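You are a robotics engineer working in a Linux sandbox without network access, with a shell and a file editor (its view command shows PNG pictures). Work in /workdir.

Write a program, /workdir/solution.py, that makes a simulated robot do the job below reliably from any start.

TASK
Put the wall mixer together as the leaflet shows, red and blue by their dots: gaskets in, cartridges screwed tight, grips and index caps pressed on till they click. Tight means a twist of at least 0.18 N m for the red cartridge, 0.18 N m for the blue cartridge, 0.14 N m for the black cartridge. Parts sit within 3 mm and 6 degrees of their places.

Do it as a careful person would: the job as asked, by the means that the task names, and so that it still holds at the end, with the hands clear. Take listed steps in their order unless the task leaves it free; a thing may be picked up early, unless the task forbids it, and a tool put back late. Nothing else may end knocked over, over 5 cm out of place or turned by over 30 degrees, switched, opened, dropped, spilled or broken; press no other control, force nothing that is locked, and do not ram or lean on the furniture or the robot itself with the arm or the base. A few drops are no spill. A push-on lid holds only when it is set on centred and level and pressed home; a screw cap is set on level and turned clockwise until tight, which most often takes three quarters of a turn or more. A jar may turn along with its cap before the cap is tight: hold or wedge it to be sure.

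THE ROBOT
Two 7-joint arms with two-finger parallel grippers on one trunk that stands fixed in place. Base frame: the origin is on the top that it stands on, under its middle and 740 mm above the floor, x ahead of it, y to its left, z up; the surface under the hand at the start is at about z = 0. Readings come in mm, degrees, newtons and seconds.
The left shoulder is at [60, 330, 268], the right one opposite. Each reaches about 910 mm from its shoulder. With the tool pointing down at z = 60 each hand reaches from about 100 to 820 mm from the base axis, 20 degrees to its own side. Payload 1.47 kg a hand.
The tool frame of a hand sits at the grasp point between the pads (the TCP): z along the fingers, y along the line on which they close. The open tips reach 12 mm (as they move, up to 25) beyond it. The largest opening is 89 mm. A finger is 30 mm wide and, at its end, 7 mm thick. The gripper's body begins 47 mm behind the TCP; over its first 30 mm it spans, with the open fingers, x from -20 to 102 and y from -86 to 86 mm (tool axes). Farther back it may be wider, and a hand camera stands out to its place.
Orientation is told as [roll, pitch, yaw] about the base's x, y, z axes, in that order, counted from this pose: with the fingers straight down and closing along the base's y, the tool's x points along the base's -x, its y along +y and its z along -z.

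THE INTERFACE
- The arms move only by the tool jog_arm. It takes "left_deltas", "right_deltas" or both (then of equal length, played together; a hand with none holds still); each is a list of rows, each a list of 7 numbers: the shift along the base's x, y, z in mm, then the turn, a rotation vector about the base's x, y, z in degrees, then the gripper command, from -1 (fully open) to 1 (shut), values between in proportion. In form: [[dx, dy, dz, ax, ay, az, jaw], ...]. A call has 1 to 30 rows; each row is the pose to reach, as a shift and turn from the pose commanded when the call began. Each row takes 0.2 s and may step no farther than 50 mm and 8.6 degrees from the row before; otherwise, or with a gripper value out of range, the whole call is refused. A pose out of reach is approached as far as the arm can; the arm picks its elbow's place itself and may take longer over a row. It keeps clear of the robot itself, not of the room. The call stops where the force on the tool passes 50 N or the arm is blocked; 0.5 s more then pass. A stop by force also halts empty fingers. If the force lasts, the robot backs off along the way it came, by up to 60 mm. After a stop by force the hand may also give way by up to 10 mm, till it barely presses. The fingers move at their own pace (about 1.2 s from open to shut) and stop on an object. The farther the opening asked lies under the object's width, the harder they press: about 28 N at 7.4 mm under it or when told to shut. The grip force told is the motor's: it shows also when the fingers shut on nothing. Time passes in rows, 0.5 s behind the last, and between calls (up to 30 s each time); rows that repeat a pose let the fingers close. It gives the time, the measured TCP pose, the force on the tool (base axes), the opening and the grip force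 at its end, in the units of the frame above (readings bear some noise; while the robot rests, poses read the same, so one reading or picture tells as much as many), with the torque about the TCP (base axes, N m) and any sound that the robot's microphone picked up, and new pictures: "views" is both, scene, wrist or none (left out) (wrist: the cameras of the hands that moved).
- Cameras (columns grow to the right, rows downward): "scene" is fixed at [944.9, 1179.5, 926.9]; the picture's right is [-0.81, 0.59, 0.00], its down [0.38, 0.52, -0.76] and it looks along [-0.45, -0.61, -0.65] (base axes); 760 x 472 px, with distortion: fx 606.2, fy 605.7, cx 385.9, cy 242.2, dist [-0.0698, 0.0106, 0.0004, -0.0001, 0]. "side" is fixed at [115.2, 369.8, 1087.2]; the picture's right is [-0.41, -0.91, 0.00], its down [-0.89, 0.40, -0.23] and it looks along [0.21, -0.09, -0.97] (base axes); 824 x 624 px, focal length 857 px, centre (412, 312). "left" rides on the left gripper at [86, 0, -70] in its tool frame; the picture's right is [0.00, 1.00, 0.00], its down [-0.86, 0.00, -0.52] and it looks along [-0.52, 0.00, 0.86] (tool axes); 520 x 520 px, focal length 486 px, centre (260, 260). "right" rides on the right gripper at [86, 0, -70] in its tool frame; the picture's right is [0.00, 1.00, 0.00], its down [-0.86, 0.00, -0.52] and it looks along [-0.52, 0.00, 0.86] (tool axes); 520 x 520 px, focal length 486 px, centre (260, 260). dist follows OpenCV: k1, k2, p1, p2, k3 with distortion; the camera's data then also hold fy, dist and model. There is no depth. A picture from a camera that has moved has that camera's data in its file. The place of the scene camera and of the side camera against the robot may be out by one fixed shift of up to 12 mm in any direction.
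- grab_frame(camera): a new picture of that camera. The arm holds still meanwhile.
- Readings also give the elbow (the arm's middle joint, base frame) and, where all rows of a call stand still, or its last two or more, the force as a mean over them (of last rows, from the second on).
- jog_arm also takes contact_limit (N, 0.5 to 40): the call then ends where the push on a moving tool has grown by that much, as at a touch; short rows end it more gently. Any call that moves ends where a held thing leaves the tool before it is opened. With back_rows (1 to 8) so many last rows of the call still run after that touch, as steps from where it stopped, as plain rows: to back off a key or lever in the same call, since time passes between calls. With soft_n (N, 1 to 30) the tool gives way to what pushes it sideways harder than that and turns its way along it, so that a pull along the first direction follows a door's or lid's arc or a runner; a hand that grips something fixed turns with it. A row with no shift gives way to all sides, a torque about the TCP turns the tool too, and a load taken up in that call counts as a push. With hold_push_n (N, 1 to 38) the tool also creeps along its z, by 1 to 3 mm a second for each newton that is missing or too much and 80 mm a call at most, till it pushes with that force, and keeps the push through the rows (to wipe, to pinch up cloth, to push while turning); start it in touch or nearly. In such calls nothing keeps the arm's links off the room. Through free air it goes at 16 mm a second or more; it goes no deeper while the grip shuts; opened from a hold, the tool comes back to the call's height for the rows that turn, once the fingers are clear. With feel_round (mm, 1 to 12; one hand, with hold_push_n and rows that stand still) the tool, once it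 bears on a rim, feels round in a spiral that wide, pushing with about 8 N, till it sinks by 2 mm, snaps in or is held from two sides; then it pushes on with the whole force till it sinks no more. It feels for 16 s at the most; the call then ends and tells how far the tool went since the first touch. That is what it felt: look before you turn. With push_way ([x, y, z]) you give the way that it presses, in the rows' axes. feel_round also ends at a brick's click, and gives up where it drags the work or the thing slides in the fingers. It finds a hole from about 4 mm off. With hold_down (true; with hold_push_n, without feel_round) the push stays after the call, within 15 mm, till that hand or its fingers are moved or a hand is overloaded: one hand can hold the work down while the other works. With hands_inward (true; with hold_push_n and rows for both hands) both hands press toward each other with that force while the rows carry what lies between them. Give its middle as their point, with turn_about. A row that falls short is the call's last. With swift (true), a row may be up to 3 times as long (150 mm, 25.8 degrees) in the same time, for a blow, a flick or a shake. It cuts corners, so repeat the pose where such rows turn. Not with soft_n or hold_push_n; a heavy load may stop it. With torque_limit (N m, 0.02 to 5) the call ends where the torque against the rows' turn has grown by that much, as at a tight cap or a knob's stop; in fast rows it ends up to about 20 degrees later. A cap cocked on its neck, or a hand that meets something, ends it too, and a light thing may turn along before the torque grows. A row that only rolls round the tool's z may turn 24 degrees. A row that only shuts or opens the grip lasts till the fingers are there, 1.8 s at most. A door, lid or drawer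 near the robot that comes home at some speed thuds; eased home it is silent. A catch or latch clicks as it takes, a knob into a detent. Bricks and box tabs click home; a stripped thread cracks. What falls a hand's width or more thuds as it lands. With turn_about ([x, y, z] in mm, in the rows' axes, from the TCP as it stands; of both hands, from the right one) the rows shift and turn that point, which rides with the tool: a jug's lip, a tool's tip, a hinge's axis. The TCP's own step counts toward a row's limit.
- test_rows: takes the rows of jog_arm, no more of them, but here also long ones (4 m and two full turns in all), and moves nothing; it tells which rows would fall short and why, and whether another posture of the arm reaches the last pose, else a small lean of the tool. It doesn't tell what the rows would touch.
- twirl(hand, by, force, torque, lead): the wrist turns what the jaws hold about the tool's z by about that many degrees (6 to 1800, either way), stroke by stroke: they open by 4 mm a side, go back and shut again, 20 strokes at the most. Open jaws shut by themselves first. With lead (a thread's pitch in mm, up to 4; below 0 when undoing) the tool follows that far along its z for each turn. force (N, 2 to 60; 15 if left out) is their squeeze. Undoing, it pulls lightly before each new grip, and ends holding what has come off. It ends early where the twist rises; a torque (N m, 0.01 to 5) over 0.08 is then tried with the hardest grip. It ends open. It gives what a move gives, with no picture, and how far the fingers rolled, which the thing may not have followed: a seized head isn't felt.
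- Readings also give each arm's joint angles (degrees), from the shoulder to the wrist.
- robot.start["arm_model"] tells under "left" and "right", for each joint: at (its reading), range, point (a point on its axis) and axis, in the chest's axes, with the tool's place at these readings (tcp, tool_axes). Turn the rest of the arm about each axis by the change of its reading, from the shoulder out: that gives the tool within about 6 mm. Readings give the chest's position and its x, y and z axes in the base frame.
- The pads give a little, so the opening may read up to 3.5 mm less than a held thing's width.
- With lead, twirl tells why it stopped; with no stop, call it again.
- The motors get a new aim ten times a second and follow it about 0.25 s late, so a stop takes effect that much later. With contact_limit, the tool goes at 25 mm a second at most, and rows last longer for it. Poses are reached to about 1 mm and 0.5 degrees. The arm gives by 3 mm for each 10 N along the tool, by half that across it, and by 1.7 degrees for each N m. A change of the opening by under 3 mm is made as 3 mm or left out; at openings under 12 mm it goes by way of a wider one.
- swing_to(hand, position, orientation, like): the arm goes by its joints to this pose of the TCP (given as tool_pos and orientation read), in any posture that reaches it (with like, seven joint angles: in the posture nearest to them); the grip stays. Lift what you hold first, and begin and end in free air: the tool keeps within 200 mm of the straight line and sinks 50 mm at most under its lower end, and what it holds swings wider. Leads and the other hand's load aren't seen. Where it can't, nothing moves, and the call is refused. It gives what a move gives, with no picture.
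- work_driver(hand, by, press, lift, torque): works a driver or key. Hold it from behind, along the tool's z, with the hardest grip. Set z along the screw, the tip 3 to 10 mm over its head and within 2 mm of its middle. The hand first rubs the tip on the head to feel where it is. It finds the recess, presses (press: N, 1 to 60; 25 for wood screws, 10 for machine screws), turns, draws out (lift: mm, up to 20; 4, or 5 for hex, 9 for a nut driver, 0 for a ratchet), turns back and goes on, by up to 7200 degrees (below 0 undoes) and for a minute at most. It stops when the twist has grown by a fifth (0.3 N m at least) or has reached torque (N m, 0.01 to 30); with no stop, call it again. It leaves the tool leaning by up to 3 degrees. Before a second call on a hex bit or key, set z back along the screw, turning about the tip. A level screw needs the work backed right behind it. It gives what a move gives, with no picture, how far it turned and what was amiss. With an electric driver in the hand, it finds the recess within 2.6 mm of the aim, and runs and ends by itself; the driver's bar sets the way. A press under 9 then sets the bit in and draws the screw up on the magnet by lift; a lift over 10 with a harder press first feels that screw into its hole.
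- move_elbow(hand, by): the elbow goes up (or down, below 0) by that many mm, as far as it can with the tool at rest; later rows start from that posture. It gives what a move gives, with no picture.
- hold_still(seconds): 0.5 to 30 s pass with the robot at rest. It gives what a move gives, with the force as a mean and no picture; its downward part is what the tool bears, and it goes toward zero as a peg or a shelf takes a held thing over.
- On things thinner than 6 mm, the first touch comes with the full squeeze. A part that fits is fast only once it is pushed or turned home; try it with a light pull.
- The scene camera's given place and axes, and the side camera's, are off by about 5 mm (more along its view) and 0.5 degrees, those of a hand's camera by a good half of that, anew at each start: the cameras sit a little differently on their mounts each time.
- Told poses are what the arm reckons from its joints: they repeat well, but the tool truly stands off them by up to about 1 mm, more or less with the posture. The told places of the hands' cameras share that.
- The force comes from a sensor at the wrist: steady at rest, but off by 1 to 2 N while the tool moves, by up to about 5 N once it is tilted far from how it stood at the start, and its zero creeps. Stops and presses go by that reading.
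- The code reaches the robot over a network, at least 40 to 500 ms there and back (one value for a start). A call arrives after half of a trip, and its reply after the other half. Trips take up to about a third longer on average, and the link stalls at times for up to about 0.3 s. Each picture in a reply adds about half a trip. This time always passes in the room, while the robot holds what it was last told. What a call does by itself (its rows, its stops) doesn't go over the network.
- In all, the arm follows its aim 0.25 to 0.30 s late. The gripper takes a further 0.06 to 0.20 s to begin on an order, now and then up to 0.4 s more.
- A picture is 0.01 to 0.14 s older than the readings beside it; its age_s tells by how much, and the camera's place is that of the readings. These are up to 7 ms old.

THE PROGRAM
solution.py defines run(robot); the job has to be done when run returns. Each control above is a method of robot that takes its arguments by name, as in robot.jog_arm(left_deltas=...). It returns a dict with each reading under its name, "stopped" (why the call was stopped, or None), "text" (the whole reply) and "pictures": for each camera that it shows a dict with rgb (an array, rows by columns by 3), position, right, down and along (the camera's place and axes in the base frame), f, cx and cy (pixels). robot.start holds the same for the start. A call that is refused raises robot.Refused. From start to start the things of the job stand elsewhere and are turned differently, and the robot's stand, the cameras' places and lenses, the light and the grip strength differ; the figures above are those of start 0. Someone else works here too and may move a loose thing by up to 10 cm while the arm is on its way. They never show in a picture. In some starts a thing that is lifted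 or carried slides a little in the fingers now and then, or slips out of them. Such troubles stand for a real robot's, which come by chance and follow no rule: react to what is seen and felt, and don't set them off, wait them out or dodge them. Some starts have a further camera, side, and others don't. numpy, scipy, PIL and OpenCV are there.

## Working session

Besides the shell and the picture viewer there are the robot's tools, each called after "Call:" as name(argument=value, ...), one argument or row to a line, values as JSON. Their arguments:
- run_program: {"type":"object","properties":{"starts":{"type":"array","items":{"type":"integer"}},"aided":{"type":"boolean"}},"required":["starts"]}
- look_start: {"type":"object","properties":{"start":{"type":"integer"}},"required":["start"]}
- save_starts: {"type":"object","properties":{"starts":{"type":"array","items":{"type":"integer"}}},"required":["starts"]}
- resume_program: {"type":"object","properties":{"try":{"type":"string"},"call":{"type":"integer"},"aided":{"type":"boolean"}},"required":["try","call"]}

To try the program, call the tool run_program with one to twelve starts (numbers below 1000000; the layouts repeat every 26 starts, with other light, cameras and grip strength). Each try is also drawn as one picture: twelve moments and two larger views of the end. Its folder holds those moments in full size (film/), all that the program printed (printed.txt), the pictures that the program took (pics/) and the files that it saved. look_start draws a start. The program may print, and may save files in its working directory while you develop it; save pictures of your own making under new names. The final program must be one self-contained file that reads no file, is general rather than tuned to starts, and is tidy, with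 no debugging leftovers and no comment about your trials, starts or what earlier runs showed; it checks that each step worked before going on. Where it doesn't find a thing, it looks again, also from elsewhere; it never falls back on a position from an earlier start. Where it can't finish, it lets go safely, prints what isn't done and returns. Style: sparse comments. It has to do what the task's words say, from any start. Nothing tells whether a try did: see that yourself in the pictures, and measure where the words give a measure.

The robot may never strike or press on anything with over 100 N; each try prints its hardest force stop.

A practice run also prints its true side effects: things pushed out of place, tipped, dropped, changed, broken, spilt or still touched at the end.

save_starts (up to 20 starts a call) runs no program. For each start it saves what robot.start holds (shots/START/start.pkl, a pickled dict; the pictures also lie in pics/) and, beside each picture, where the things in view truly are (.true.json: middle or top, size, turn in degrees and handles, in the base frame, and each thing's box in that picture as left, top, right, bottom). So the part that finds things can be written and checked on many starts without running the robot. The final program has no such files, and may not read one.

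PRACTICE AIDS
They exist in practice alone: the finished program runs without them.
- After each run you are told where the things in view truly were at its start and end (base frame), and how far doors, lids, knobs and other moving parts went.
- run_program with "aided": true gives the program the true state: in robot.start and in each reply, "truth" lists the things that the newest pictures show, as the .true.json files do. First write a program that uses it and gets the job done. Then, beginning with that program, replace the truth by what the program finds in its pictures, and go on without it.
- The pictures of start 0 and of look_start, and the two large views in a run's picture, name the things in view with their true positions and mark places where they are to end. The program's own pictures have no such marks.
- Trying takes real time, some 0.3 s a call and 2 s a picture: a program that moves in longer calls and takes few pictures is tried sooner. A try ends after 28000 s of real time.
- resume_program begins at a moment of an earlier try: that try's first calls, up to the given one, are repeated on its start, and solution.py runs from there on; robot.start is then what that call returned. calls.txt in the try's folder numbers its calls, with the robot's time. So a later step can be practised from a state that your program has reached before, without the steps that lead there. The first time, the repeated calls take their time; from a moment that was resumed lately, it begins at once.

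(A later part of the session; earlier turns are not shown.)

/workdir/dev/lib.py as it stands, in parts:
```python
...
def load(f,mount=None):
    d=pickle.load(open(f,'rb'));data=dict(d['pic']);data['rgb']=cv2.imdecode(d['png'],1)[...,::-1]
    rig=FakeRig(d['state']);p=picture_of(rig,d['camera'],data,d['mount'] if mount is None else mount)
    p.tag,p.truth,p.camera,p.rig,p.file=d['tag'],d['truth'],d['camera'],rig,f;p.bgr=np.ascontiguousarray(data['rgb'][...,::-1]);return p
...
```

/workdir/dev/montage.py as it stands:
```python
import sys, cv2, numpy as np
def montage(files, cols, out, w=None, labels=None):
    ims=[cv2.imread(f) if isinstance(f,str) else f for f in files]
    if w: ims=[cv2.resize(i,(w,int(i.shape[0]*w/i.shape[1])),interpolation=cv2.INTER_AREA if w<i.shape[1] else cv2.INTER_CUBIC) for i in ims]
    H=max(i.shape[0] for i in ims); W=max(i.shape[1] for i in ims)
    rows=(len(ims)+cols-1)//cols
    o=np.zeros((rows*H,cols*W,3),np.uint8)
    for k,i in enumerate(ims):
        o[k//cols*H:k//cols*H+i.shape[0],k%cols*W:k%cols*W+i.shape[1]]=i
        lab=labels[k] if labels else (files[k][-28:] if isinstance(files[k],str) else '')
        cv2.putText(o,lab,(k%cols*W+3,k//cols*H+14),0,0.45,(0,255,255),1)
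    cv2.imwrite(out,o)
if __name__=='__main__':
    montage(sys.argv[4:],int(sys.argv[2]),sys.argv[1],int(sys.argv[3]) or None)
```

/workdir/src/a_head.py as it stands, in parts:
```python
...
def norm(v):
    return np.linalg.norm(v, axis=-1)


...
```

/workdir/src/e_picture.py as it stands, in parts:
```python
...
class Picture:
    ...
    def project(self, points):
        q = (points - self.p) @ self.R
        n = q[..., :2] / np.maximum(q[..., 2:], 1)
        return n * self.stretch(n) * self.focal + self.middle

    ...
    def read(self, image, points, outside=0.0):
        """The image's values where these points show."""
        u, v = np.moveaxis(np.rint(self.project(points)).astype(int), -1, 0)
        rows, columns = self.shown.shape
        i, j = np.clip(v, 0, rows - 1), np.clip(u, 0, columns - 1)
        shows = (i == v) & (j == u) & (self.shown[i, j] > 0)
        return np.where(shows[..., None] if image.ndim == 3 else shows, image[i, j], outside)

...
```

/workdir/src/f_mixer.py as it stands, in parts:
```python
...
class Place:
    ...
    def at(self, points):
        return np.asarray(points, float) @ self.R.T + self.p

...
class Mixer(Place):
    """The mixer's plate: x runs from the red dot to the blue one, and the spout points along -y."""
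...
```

Call:
run_program(
  starts=[9,10,11,12,13,14,15],
  aided=true,
)

```text
start 9: the program ran to its end; ended at 321 s after 212 calls; force stops 0; side effects: mixer cold gasket on the floor; picture: runs/027_start9/film.png
truly, at the start (base frame, mm): fibre gasket middle [120.0, -135.0, 20.0], turned -100.0 degrees; chrome sleeve middle [81.0, -465.0, 16.0], turned 65.0 degrees; fibre gasket middle [107.0, -203.0, 20.0], turned -100.0 degrees; chrome sleeve middle [202.0, -481.0, 16.0], turned -33.0 degrees; chrome sleeve middle [351.0, -575.0, 16.0], turned 22.0 degrees; red cartridge middle [378.0, -261.0, 16.0], turned 21.0 degrees; red banded grip middle [401.0, -718.0, 15.0], turned 137.0 degrees; red index cap middle [24.0, -82.0, 5.0], turned 47.0 degrees; blue cartridge middle [295.0, -157.0, 13.0], turned -126.0 degrees; blue banded grip middle [238.0, -557.0, 15.0], turned -140.0 degrees; blue index cap middle [238.0, -1.0, 5.0], turned 65.0 degrees; black cartridge middle [360.0, -154.0, 13.0], turned 98.0 degrees; black diverter grip middle [216.0, -635.0, 14.0], turned -121.0 degrees; cartridge block middle [139.0, -174.0, 11.0], turned -100.0 degrees
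truly, at the end (base frame, mm): chrome sleeve middle [304.0, -610.0, 21.0], turned 121.0 degrees; chrome sleeve middle [422.0, -482.0, 16.0], turned 35.0 degrees; chrome sleeve middle [416.0, -247.0, 20.0], turned 143.0 degrees; red cartridge middle [371.0, -247.0, 17.0], turned 118.0 degrees; red banded grip middle [444.0, -273.0, 22.0], turned -92.0 degrees; red index cap middle [24.0, -82.0, 5.0], turned 47.0 degrees; blue cartridge middle [295.0, -157.0, 13.0], turned -126.0 degrees; blue banded grip middle [271.0, -760.0, 23.0], turned -77.0 degrees; blue index cap middle [413.0, -329.0, 5.0], turned -25.0 degrees; black cartridge middle [360.0, -154.0, 13.0], turned 98.0 degrees; black diverter grip middle [389.0, -499.0, 17.0], turned 32.0 degrees; wall mixer leaflet middle [558.0, -488.0, 133.0], turned -91.0 degrees
                                                                                                                                                                                                                                                                                                                                                                                                                                                                                                                                                                                                                                                                                                                                                                                                                                                                                                                                                                                                                                                                                                                                                                                                                                                                                                                                                                                                                                                                                                                                                                                                                       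                                                                                                                                                                                                                                                                                                                                                                                                                                                                                                            
SUMMARY t=321 cpu=25 [gasket red 0 #60] [-1031, 480, -738] t0 d1064 | [diverter grip black 0 #75] [239, 7, 17] t90 d35 | [grip red 0 #94] [-46, 156, 25] t32 d90 | [sleeve red 0 #113] [-104, 125, 20] t90 d105 | [sleeve black 0 #147] [132, 129, 16] t0 d118 | [cap red 0 #151] FAILED no hand can get at the red cap | [grip blue 0 #167] [-78, 153, 22] t134 d224 | [cap blue 0 #186] [-22, 122, 5] t180 d123 | [sleeve blue 0 #208] [260, 14, 21] t90 d102

start 10: the program ran to its end; ended at 333 s after 246 calls; force stops 0; side effects: none; picture: runs/027_start10/film.png
truly, at the start (base frame, mm): fibre gasket middle [428.0, 586.0, 20.0], turned -152.0 degrees; chrome sleeve middle [238.0, 388.0, 16.0], turned 179.0 degrees; fibre gasket middle [367.0, 553.0, 20.0], turned -152.0 degrees; chrome sleeve middle [194.0, 107.0, 16.0], turned 46.0 degrees; chrome sleeve middle [102.0, -25.0, 16.0], turned -162.0 degrees; red cartridge middle [371.0, 493.0, 32.0], turned -152.0 degrees; red banded grip middle [191.0, -86.0, 15.0], turned 10.0 degrees; red index cap middle [472.0, 733.0, 5.0], turned 39.0 degrees; blue cartridge middle [614.0, 510.0, 13.0], turned 41.0 degrees; blue banded grip middle [130.0, 143.0, 15.0], turned -96.0 degrees; blue index cap middle [553.0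, 630.0, 5.0], turned 132.0 degrees; black cartridge middle [454.0, 340.0, 13.0], turned 96.0 degrees; black diverter grip middle [265.0, -28.0, 14.0], turned -72.0 degrees; wall mixer leaflet middle [553.0, 121.0, 133.0], turned -121.0 degrees; cartridge block middle [410.0, 547.0, 11.0], turned -152.0 degrees
truly, at the end (base frame, mm): 
                                                                                                                                                                                                                                                                                                                                                                                                                                                                                                                                                                                                                                                                                                                                                                                                                                                                                                                                                                                                                                                                                                                                                                                                                                                                                                                                                                                                                                                                                                                                                                                                                                                                                                                                                                                                                                                                                                                                                                                                                                                                                                                                  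                                                          
SUMMARY t=333 cpu=22 [gasket red 0 #52] [-183, -31, 2] t0 d79 | [cartridge red 0 #71] [-257, -45, 13] t101 d87 | [cap blue 0 #90] [-197, 114, 11] t90 d58 | [sleeve red 0 #112] no truth 0 | [diverter grip black 0 #132] no truth 0 | [grip red 0 #152] no truth 0 | [sleeve blue 0 #172] no truth 0 | [sleeve black 0 #196] no truth 0 | [cap red 0 #216] no truth 0 | [grip blue 0 #240] no truth 0

start 11: the program ran to its end; ended at 568 s after 306 calls; force stops 0; side effects: none; picture: runs/027_start11/film.png
truly, at the start (base frame, mm): fibre gasket middle [504.0, 526.0, 20.0], turned -142.0 degrees; chrome sleeve middle [165.0, 254.0, 16.0], turned -105.0 degrees; fibre gasket middle [449.0, 483.0, 20.0], turned -142.0 degrees; chrome sleeve middle [217.0, 352.0, 16.0], turned -80.0 degrees; chrome sleeve middle [67.0, 159.0, 16.0], turned -81.0 degrees; red cartridge middle [614.0, 354.0, 13.0], turned 152.0 degrees; red banded grip middle [173.0, -14.0, 15.0], turned -108.0 degrees; red index cap middle [672.0, 660.0, 5.0], turned 164.0 degrees; blue cartridge middle [564.0, 613.0, 13.0], turned -148.0 degrees; blue banded grip middle [251.0, 126.0, 15.0], turned 98.0 degrees; blue index cap middle [661.0, 554.0, 5.0], turned 2.0 degrees; black cartridge middle [510.0, 461.0, 32.0], turned -108.0 degrees; black diverter grip middle [313.0, -86.0, 14.0], turned -91.0 degrees; cartridge block middle [493.0, 484.0, 11.0], turned -142.0 degrees; wall mixer leaflet middle [590.0, 58.0, 133.0], turned -145.0 degrees
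truly, at the end (base frame, mm): fibre gasket middle [504.0, 527.0, 20.0], turned -142.0 degrees; chrome sleeve middle [536.0, 280.0, 16.0], turned 130.0 degrees; fibre gasket middle [449.0, 484.0, 20.0], turned -142.0 degrees; chrome sleeve middle [645.0, 232.0, 21.0], turned -69.0 degrees; chrome sleeve middle [359.0, -33.0, 21.0], turned -107.0 degrees; red cartridge middle [614.0, 354.0, 13.0], turned 151.0 degrees; red banded grip middle [372.0, 52.0, 15.0], turned -118.0 degrees; red index cap middle [668.0, 433.0, 5.0], turned 40.0 degrees; blue cartridge middle [564.0, 613.0, 13.0], turned -148.0 degrees; blue banded grip middle [259.0, 114.0, 15.0], turned 169.0 degrees; blue index cap middle [386.0, 142.0, 11.0], turned -32.0 degrees; black cartridge middle [512.0, 413.0, 14.0], turned 129.0 degrees; black diverter grip middle [982.0, 163.0, 17.0], turned 124.0 degrees; wall mixer leaflet middle [593.0, 53.0, 133.0], turned -144.0 degrees
                                                                                                                                                                                                                                                                                                                                                                                                                                                                                                                                                                                                                                                                                                                                                                                                                                                                                                                                                                                                                                                                                                                                                                                                                                                                                                                                                                                                                                                                                          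                                                                                                                                                                                                                                                                                                                                                                                                                                                                                                                 
SUMMARY t=568 cpu=69 [gasket red 0 #101] FAILED the fingers met something on the way to the gasket | [cartridge black 0 #134] [-204, -22, 14] t93 d69 | [grip red 0 #149] FAILED the part slipped out of the fingers | [grip red 0 #153] [150, 135, 15] t0 d40 | [diverter grip black 0 #174] [-360, 487, 17] t90 d596 | [sleeve red 0 #199] no truth 0 | [sleeve black 0 #220] [-127, 89, 16] t180 d31 | [sleeve blue 0 #242] [-170, 200, 21] t90 d467 | [cap red 0 #262] [-329, 75, 5] t180 d131 | [cap blue 0 #281] [77, 81, 11] t90 d61 | [grip blue 0 #300] [186, 11, 15] t180 d58

start 12: the program ran to its end; ended at 348 s after 258 calls; force stops 0; side effects: none; picture: runs/027_start12/film.png
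truly, at the start (base frame, mm): fibre gasket middle [492.0, 580.0, 20.0], turned -158.0 degrees; chrome sleeve middle [248.0, 349.0, 16.0], turned -34.0 degrees; fibre gasket middle [427.0, 554.0, 20.0], turned -158.0 degrees; chrome sleeve middle [226.0, 179.0, 16.0], turned 3.0 degrees; chrome sleeve middle [193.0, 273.0, 16.0], turned -122.0 degrees; red cartridge middle [590.0, 371.0, 13.0], turned -85.0 degrees; red banded grip middle [138.0, 86.0, 15.0], turned 128.0 degrees; red index cap middle [562.0, 665.0, 5.0], turned -47.0 degrees; blue cartridge middle [536.0, 539.0, 32.0], turned -141.0 degrees; blue banded grip middle [253.0, 62.0, 15.0], turned -107.0 degrees; blue index cap middle [637.0, 465.0, 5.0], turned -57.0 degrees; black cartridge middle [480.0, 516.0, 32.0], turned -124.0 degrees; black diverter grip middle [209.0, -2.0, 14.0], turned 15.0 degrees; wall mixer leaflet middle [512.0, 40.0, 133.0], turned -145.0 degrees; cartridge block middle [469.0, 543.0, 11.0], turned -158.0 degrees
truly, at the end (base frame, mm): fibre gasket middle [492.0, 581.0, 20.0], turned -158.0 degrees; chrome sleeve middle [658.0, 367.0, 16.0], turned 152.0 degrees; fibre gasket middle [422.0, 446.0, 2.0], turned -180.0 degrees; chrome sleeve middle [260.0, 197.0, 31.0], turned 6.0 degrees; chrome sleeve middle [420.0, 135.0, 16.0], turned 89.0 degrees; red cartridge middle [590.0, 371.0, 13.0], turned -85.0 degrees; red banded grip middle [261.0, 107.0, 15.0], turned 152.0 degrees; red index cap middle [574.0, 445.0, 5.0], turned -39.0 degrees; blue cartridge middle [536.0, 539.0, 32.0], turned -141.0 degrees; blue banded grip middle [277.0, 63.0, 15.0], turned -113.0 degrees; blue index cap middle [616.0, 389.0, 5.0], turned -65.0 degrees; black cartridge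 middle [483.0, 475.0, 19.0], turned -176.0 degrees; black diverter grip middle [565.0, 211.0, 17.0], turned -47.0 degrees; wall mixer leaflet middle [512.0, 39.0, 133.0], turned -145.0 degrees
                                                                                                                                                                                                                                                                                                                                                                                                                                                                                                                                                                                                                                                                                                                                                                                                                                                                                                                                                                                                                                                                                                                                                                                                                                                                                                                                                                                                                                                                                                                                                                                                                                                                                                                                                                                                                                                                                                                                                                                                                                                                                                          
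SUMMARY t=348 cpu=22 [gasket red 0 #61] [-164, -109, 2] t0 d65 | [cartridge black 0 #80] [-234, -80, 18] t74 d72 | [sleeve red 0 #102] [-275, 114, 16] t180 d159 | [cap blue 0 #121] [-261, 68, 5] t0 d22 | [diverter grip black 0 #141] [-99, 158, 17] t90 d180 | [grip red 0 #161] [202, 58, 15] t0 d46 | [cap red 0 #180] [-271, -1, 5] t0 d56 | [sleeve black 0 #207] [57, 110, 16] t0 d108 | [sleeve blue 0 #226] [132, -38, 31] t0 d35 | [grip blue 0 #250] [190, 18, 15] t180 d44

start 13: the program ran to its end; ended at 292 s after 206 calls; force stops 0; side effects: mixer hot sleeve on the floor; picture: runs/027_start13/film.png
truly, at the start (base frame, mm): fibre gasket middle [99.0, -123.0, 20.0], turned -64.0 degrees; chrome sleeve middle [182.0, -396.0, 16.0], turned 70.0 degrees; fibre gasket middle [130.0, -186.0, 20.0], turned -64.0 degrees; chrome sleeve middle [77.0, -466.0, 16.0], turned 85.0 degrees; chrome sleeve middle [87.0, -651.0, 16.0], turned 49.0 degrees; red cartridge middle [319.0, -172.0, 13.0], turned 37.0 degrees; red banded grip middle [246.0, -706.0, 15.0], turned 108.0 degrees; red index cap middle [249.0, 4.0, 5.0], turned 113.0 degrees; blue cartridge middle [269.0, -83.0, 13.0], turned 113.0 degrees; blue banded grip middle [194.0, -582.0, 15.0], turned -141.0 degrees; blue index cap middle [452.0, -19.0, 5.0], turned 13.0 degrees; black cartridge middle [184.0, -67.0, 13.0], turned 85.0 degrees; black diverter grip middle [357.0, -576.0, 14.0], turned 157.0 degrees; cartridge block middle [138.0, -144.0, 11.0], turned -64.0 degrees; wall mixer leaflet middle [533.0, -383.0, 133.0], turned -93.0 degrees
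truly, at the end (base frame, mm): 
                                                                                                                                                                                                                                                                                                                                                                                                                                                                                                                                                                                                                                                                                                                                                                                                                                                                                                                                                                                                                                                                                                                                                                                                                                                                                                                                                                                                                                                                                                                                                                                                                                                                                                                                                                                                                                                                                                                                                                                                                                                                                                             
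SUMMARY t=291 cpu=21 [gasket red 0 #53] [-238, -54, 2] t0 d21 | [sleeve blue 0 #74] [654, -166, 21] t90 d380 | [sleeve red 0 #95] [-370, -826, -713] t109 d948 | [grip blue 0 #110] [176, 39, 16] t161 d71 | [cap blue 0 #131] [-145, 126, 5] t180 d46 | [sleeve black 0 #154] [-304, 482, -719] t90 d484 | [cap red 0 #169] [-275, 6, 5] t0 d19 | [diverter grip black 0 #179] FAILED the fingers met something on the way to the black diverter grip | [grip red 0 #199] no truth 0

start 14: the program ran to its end; ended at 346 s after 265 calls; force stops 0; side effects: mixer hot sleeve on the floor; picture: runs/027_start14/film.png
truly, at the start (base frame, mm): fibre gasket middle [528.0, 614.0, 20.0], turned -149.0 degrees; chrome sleeve middle [351.0, 417.0, 16.0], turned -25.0 degrees; fibre gasket middle [468.0, 578.0, 20.0], turned -149.0 degrees; chrome sleeve middle [211.0, 121.0, 16.0], turned 176.0 degrees; chrome sleeve middle [311.0, 29.0, 16.0], turned -110.0 degrees; red cartridge middle [577.0, 307.0, 13.0], turned 163.0 degrees; red banded grip middle [281.0, -70.0, 15.0], turned -4.0 degrees; red index cap middle [768.0, 652.0, 5.0], turned -24.0 degrees; blue cartridge middle [751.0, 418.0, 13.0], turned -41.0 degrees; blue banded grip middle [263.0, 197.0, 15.0], turned 145.0 degrees; blue index cap middle [697.0, 394.0, 5.0], turned 127.0 degrees; black cartridge middle [634.0, 498.0, 13.0], turned -36.0 degrees; black diverter grip middle [127.0, 238.0, 14.0], turned 70.0 degrees; wall mixer leaflet middle [641.0, 110.0, 133.0], turned -138.0 degrees; cartridge block middle [511.0, 573.0, 11.0], turned -149.0 degrees
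truly, at the end (base frame, mm): fibre gasket middle [528.0, 614.0, 20.0], turned -149.0 degrees; chrome sleeve middle [-2510.0, 1836.0, -720.0], turned 177.0 degrees; fibre gasket middle [477.0, 452.0, 2.0], turned 79.0 degrees; chrome sleeve middle [493.0, 129.0, 24.0], turned -120.0 degrees; chrome sleeve middle [607.0, 277.0, 20.0], turned -179.0 degrees; red cartridge middle [577.0, 307.0, 13.0], turned 162.0 degrees; red banded grip middle [402.0, 56.0, 23.0], turned -96.0 degrees; red index cap middle [476.0, 279.0, 20.0], turned 21.0 degrees; blue cartridge middle [751.0, 418.0, 13.0], turned -41.0 degrees; blue banded grip middle [115.0, 489.0, 23.0], turned 112.0 degrees; blue index cap middle [700.0, 326.0, 5.0], turned 125.0 degrees; black cartridge middle [634.0, 498.0, 13.0], turned -36.0 degrees; black diverter grip middle [425.0, 101.0, 14.0], turned 36.0 degrees; wall mixer leaflet middle [641.0, 110.0, 133.0], turned -138.0 degrees
                                                                                                                                                                                                                                                                                                                                                                                                                                                                                                                                                                                                                                                                                                                                                                                                                                                                                                                                                                                                                                                                                                                                                                                                                                                                                                                                                                                                                                                                                         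                                                                                                                                                                                                                                                                                                                                                                                                                                                                                                                                                                                                                                                  
SUMMARY t=346 cpu=24 [gasket red 0 #77] [-157, -74, 2] t180 d18 | [sleeve blue 0 #97] [1202, -1630, -719] t90 d1987 | [sleeve red 0 #112] [972, -3166, -720] t90 d3343 | [diverter grip black 0 #146] [128, 138, 14] t180 d56 | [grip blue 0 #165] [72, -356, 23] t90 d359 | [cap red 0 #199] [-34, 48, 20] t0 d24 | [cap blue 0 #218] [-225, 173, 5] t0 d54 | [sleeve black 0 #237] [61, 166, 24] t118 d160 | [grip red 0 #258] [176, 153, 23] t90 d23

start 15: the program ran to its end; ended at 316 s after 233 calls; force stops 0; side effects: none; picture: runs/027_start15/film.png
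truly, at the start (base frame, mm): fibre gasket middle [447.0, 530.0, 20.0], turned -110.0 degrees; chrome sleeve middle [277.0, 276.0, 16.0], turned 30.0 degrees; fibre gasket middle [423.0, 464.0, 20.0], turned -110.0 degrees; chrome sleeve middle [216.0, 395.0, 16.0], turned 17.0 degrees; chrome sleeve middle [105.0, 159.0, 16.0], turned 164.0 degrees; red cartridge middle [531.0, 329.0, 13.0], turned -26.0 degrees; red banded grip middle [190.0, 8.0, 15.0], turned 29.0 degrees; red index cap middle [669.0, 613.0, 5.0], turned -153.0 degrees; blue cartridge middle [714.0, 515.0, 13.0], turned -112.0 degrees; blue banded grip middle [263.0, 72.0, 15.0], turned -151.0 degrees; blue index cap middle [710.0, 423.0, 5.0], turned -149.0 degrees; black cartridge middle [649.0, 365.0, 13.0], turned -122.0 degrees; black diverter grip middle [190.0, 136.0, 14.0], turned 46.0 degrees; wall mixer leaflet middle [532.0, 12.0, 133.0], turned -133.0 degrees; cartridge block middle [459.0, 488.0, 11.0], turned -110.0 degrees
truly, at the end (base frame, mm): fibre gasket middle [447.0, 530.0, 20.0], turned -110.0 degrees; chrome sleeve middle [248.0, 478.0, 16.0], turned 114.0 degrees; fibre gasket middle [451.0, 396.0, 22.0], turned 89.0 degrees; chrome sleeve middle [626.0, -193.0, 20.0], turned 62.0 degrees; chrome sleeve middle [354.0, -2.0, 16.0], turned -31.0 degrees; red cartridge middle [531.0, 329.0, 13.0], turned -26.0 degrees; red banded grip middle [465.0, 137.0, 23.0], turned -113.0 degrees; red index cap middle [742.0, 437.0, 5.0], turned -50.0 degrees; blue cartridge middle [714.0, 515.0, 13.0], turned -112.0 degrees; blue banded grip middle [397.0, 88.0, 23.0], turned -33.0 degrees; blue index cap middle [507.0, 225.0, 5.0], turned -139.0 degrees; black cartridge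 middle [649.0, 365.0, 13.0], turned -122.0 degrees; black diverter grip middle [94.0, 203.0, 17.0], turned -47.0 degrees; wall mixer leaflet middle [532.0, 12.0, 133.0], turned -133.0 degrees
                                                                                                                                                                                                                                                                                                                                                                                                                                                                                                                                                                                                                                                                                                                                                                                                                                                                                                                                                                                                                                                                                                                                                                                                                                                                                                                                                                                                                                                                                                                                                                                                                                                                                                                                                                                                                                                                                                                                                                                                                                                                                                                                                 
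SUMMARY t=316 cpu=23 [gasket red 0 #52] [-147, -53, 22] t161 d46 | [sleeve black 0 #91] [-63, -254, 16] t180 d207 | [cap blue 0 #110] [-68, 108, 5] t0 d23 | [diverter grip black 0 #129] [245, 16, 16] t90 d129 | [sleeve blue 0 #150] [144, 488, 20] t90 d479 | [grip blue 0 #165] [24, 141, 23] t90 d165 | [cap red 0 #185] [-384, 124, 5] t180 d125 | [grip red 0 #205] [107, 127, 23] t90 d68 | [sleeve red 0 #226] [201, 160, 16] t180 d112
```

```bash
cd /workdir && cat > dev/drops.py <<'E'
from lib import *
def drops():
    """staged drops: dir, step, files, truth entry or None"""
    if os.path.exists('tmp/drops.pkl'): return pickle.load(open('tmp/drops.pkl','rb'))
    import re;out=[]
    for d in sorted(glob.glob('runs/027_*'),key=lambda d:int(d.split('start')[1])):
        for blk in open(d+'/printed.txt').read().split('SUMMARY')[0].split('STEP ')[1:]:
            step=blk.split('\n')[0][:-2];fs=[f'{d}/x_{int(n):03d}.pkl' for n in re.findall(r'pic (\d+) run',blk)]
            D=[pickle.load(open(f,'rb')) for f in fs];fs=[f for f,x in zip(fs,D) if x['camera']!='scene']
            m=re.search(r'^\[(.*)\] t(\d+) d',blk,re.M);t=None
            if not fs: continue
            mixer=Mixer(*D[0]['mixer'])
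            if m:
                c=mixer.at(eval(m[1]));t=min([t for x in D[::-1] for t in x['truth']],key=lambda t:norm(c-t['centre'])//15)
            out.append(dict(dir=d,step=step,files=fs,t=t,mixer=D[0]['mixer']))
    pickle.dump(out,open('tmp/drops.pkl','wb'));return out
if __name__=='__main__':
    ims=[];names=[]
    for i,d in enumerate(drops()):
        t=d['t']
        if t and t['centre'][2]>0 and t['tilt']>5 and len(d['files'])>1:
            p=load(d['files'][1]);c=np.int32(p.project(np.array(t['centre'])));h=85;im=cv2.copyMakeBorder(p.bgr,h,h,h,h,0)[c[1]:c[1]+2*h,c[0]:c[0]+2*h]
            ims.append(im);names.append(f"{i} {d['step'][:6]} {t['tilt']}")
    o=np.argsort([n.split()[1]+n.split()[-1].zfill(3) for n in names]);montage([ims[i] for i in o],8,'tmp/m.png',190,[names[i] for i in o])
E
./py dev/drops.py; grep -B4 "FAILED the part slipped" runs/027_start11/printed.txt | head -5| cut -c1-250;  grep -h -B3 "FAILED the fingers met" runs/027_start1[13]/printed.txt | grep "#[0-9]* [0-9]" | cut -c1-300
```

```text
   #147 299 jog_a l [173.3, -14.5, 89.6] [0, 0, -30] F [0.5, -0.6, -0.3] w 43.9 25.5  
   pic 55 check_hold true red banded grip off [ 0.1 -0.6 -0. ] tilt 0
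   HOLD 0.57 0.79 [-0.1  0.  14.6] [-0.5  0.6 -0.5] [ 0.61  0.17 -1.86] 0.3
   #149 301 swing l [344.0, 80.7, 139.1] [0, 0, -3] q [39, -10, 2, 144, 1, 46, -143]  dq 1 F [0.6, -0.4, 0.3] w 34.0 0.1  ['stopped (left hand): the held thing left the tool']
FAILED the part slipped out of the fingers
   #100 214 jog_a l [499.1, 512.6, 62.5] [0, 20, -120] F [0.4, -0.3, 0.4] w 44.5 0.0  
   #101 216 jog_a l [501.7, 517.0, 47.1] [0, 20, -120] F [0.8, 0.3, 1.5] w 44.5 0.2 {'contact_limit': 5} ['stopped in row 6 (left hand): the force on the tool changed by as much as was asked']
   #303 568 swing l [274.2, 100.4, 124.8] [0, 0, 140] q [46, -21, 2, 156, 1, 45, 6]  dq 2 F [0.7, -0.1, 0.1] w 59.6 0.1  
   #178 260 jog_a r [355.6, -577.4, 69.8] [0, 0, 105] F [-0.3, 0.1, -0.3] w 46.8 0.1  
   #179 262 jog_a r [355.3, -577.8, 61.4] [0, 0, 105] F [-0.6, 0.2, 0.7] w 46.8 0.0 {'contact_limit': 5} ['stopped in row 4 (right hand): the force on the tool changed by as much as was asked']
   #202 291 swing r [449.5, -483.7, 221.4] [0, 0, 160] q [-20, -9, -2, 128, 0, 61, -1]  dq 2 F [-0.5, 0.3, -0.4] w 60.1 0.1  
```

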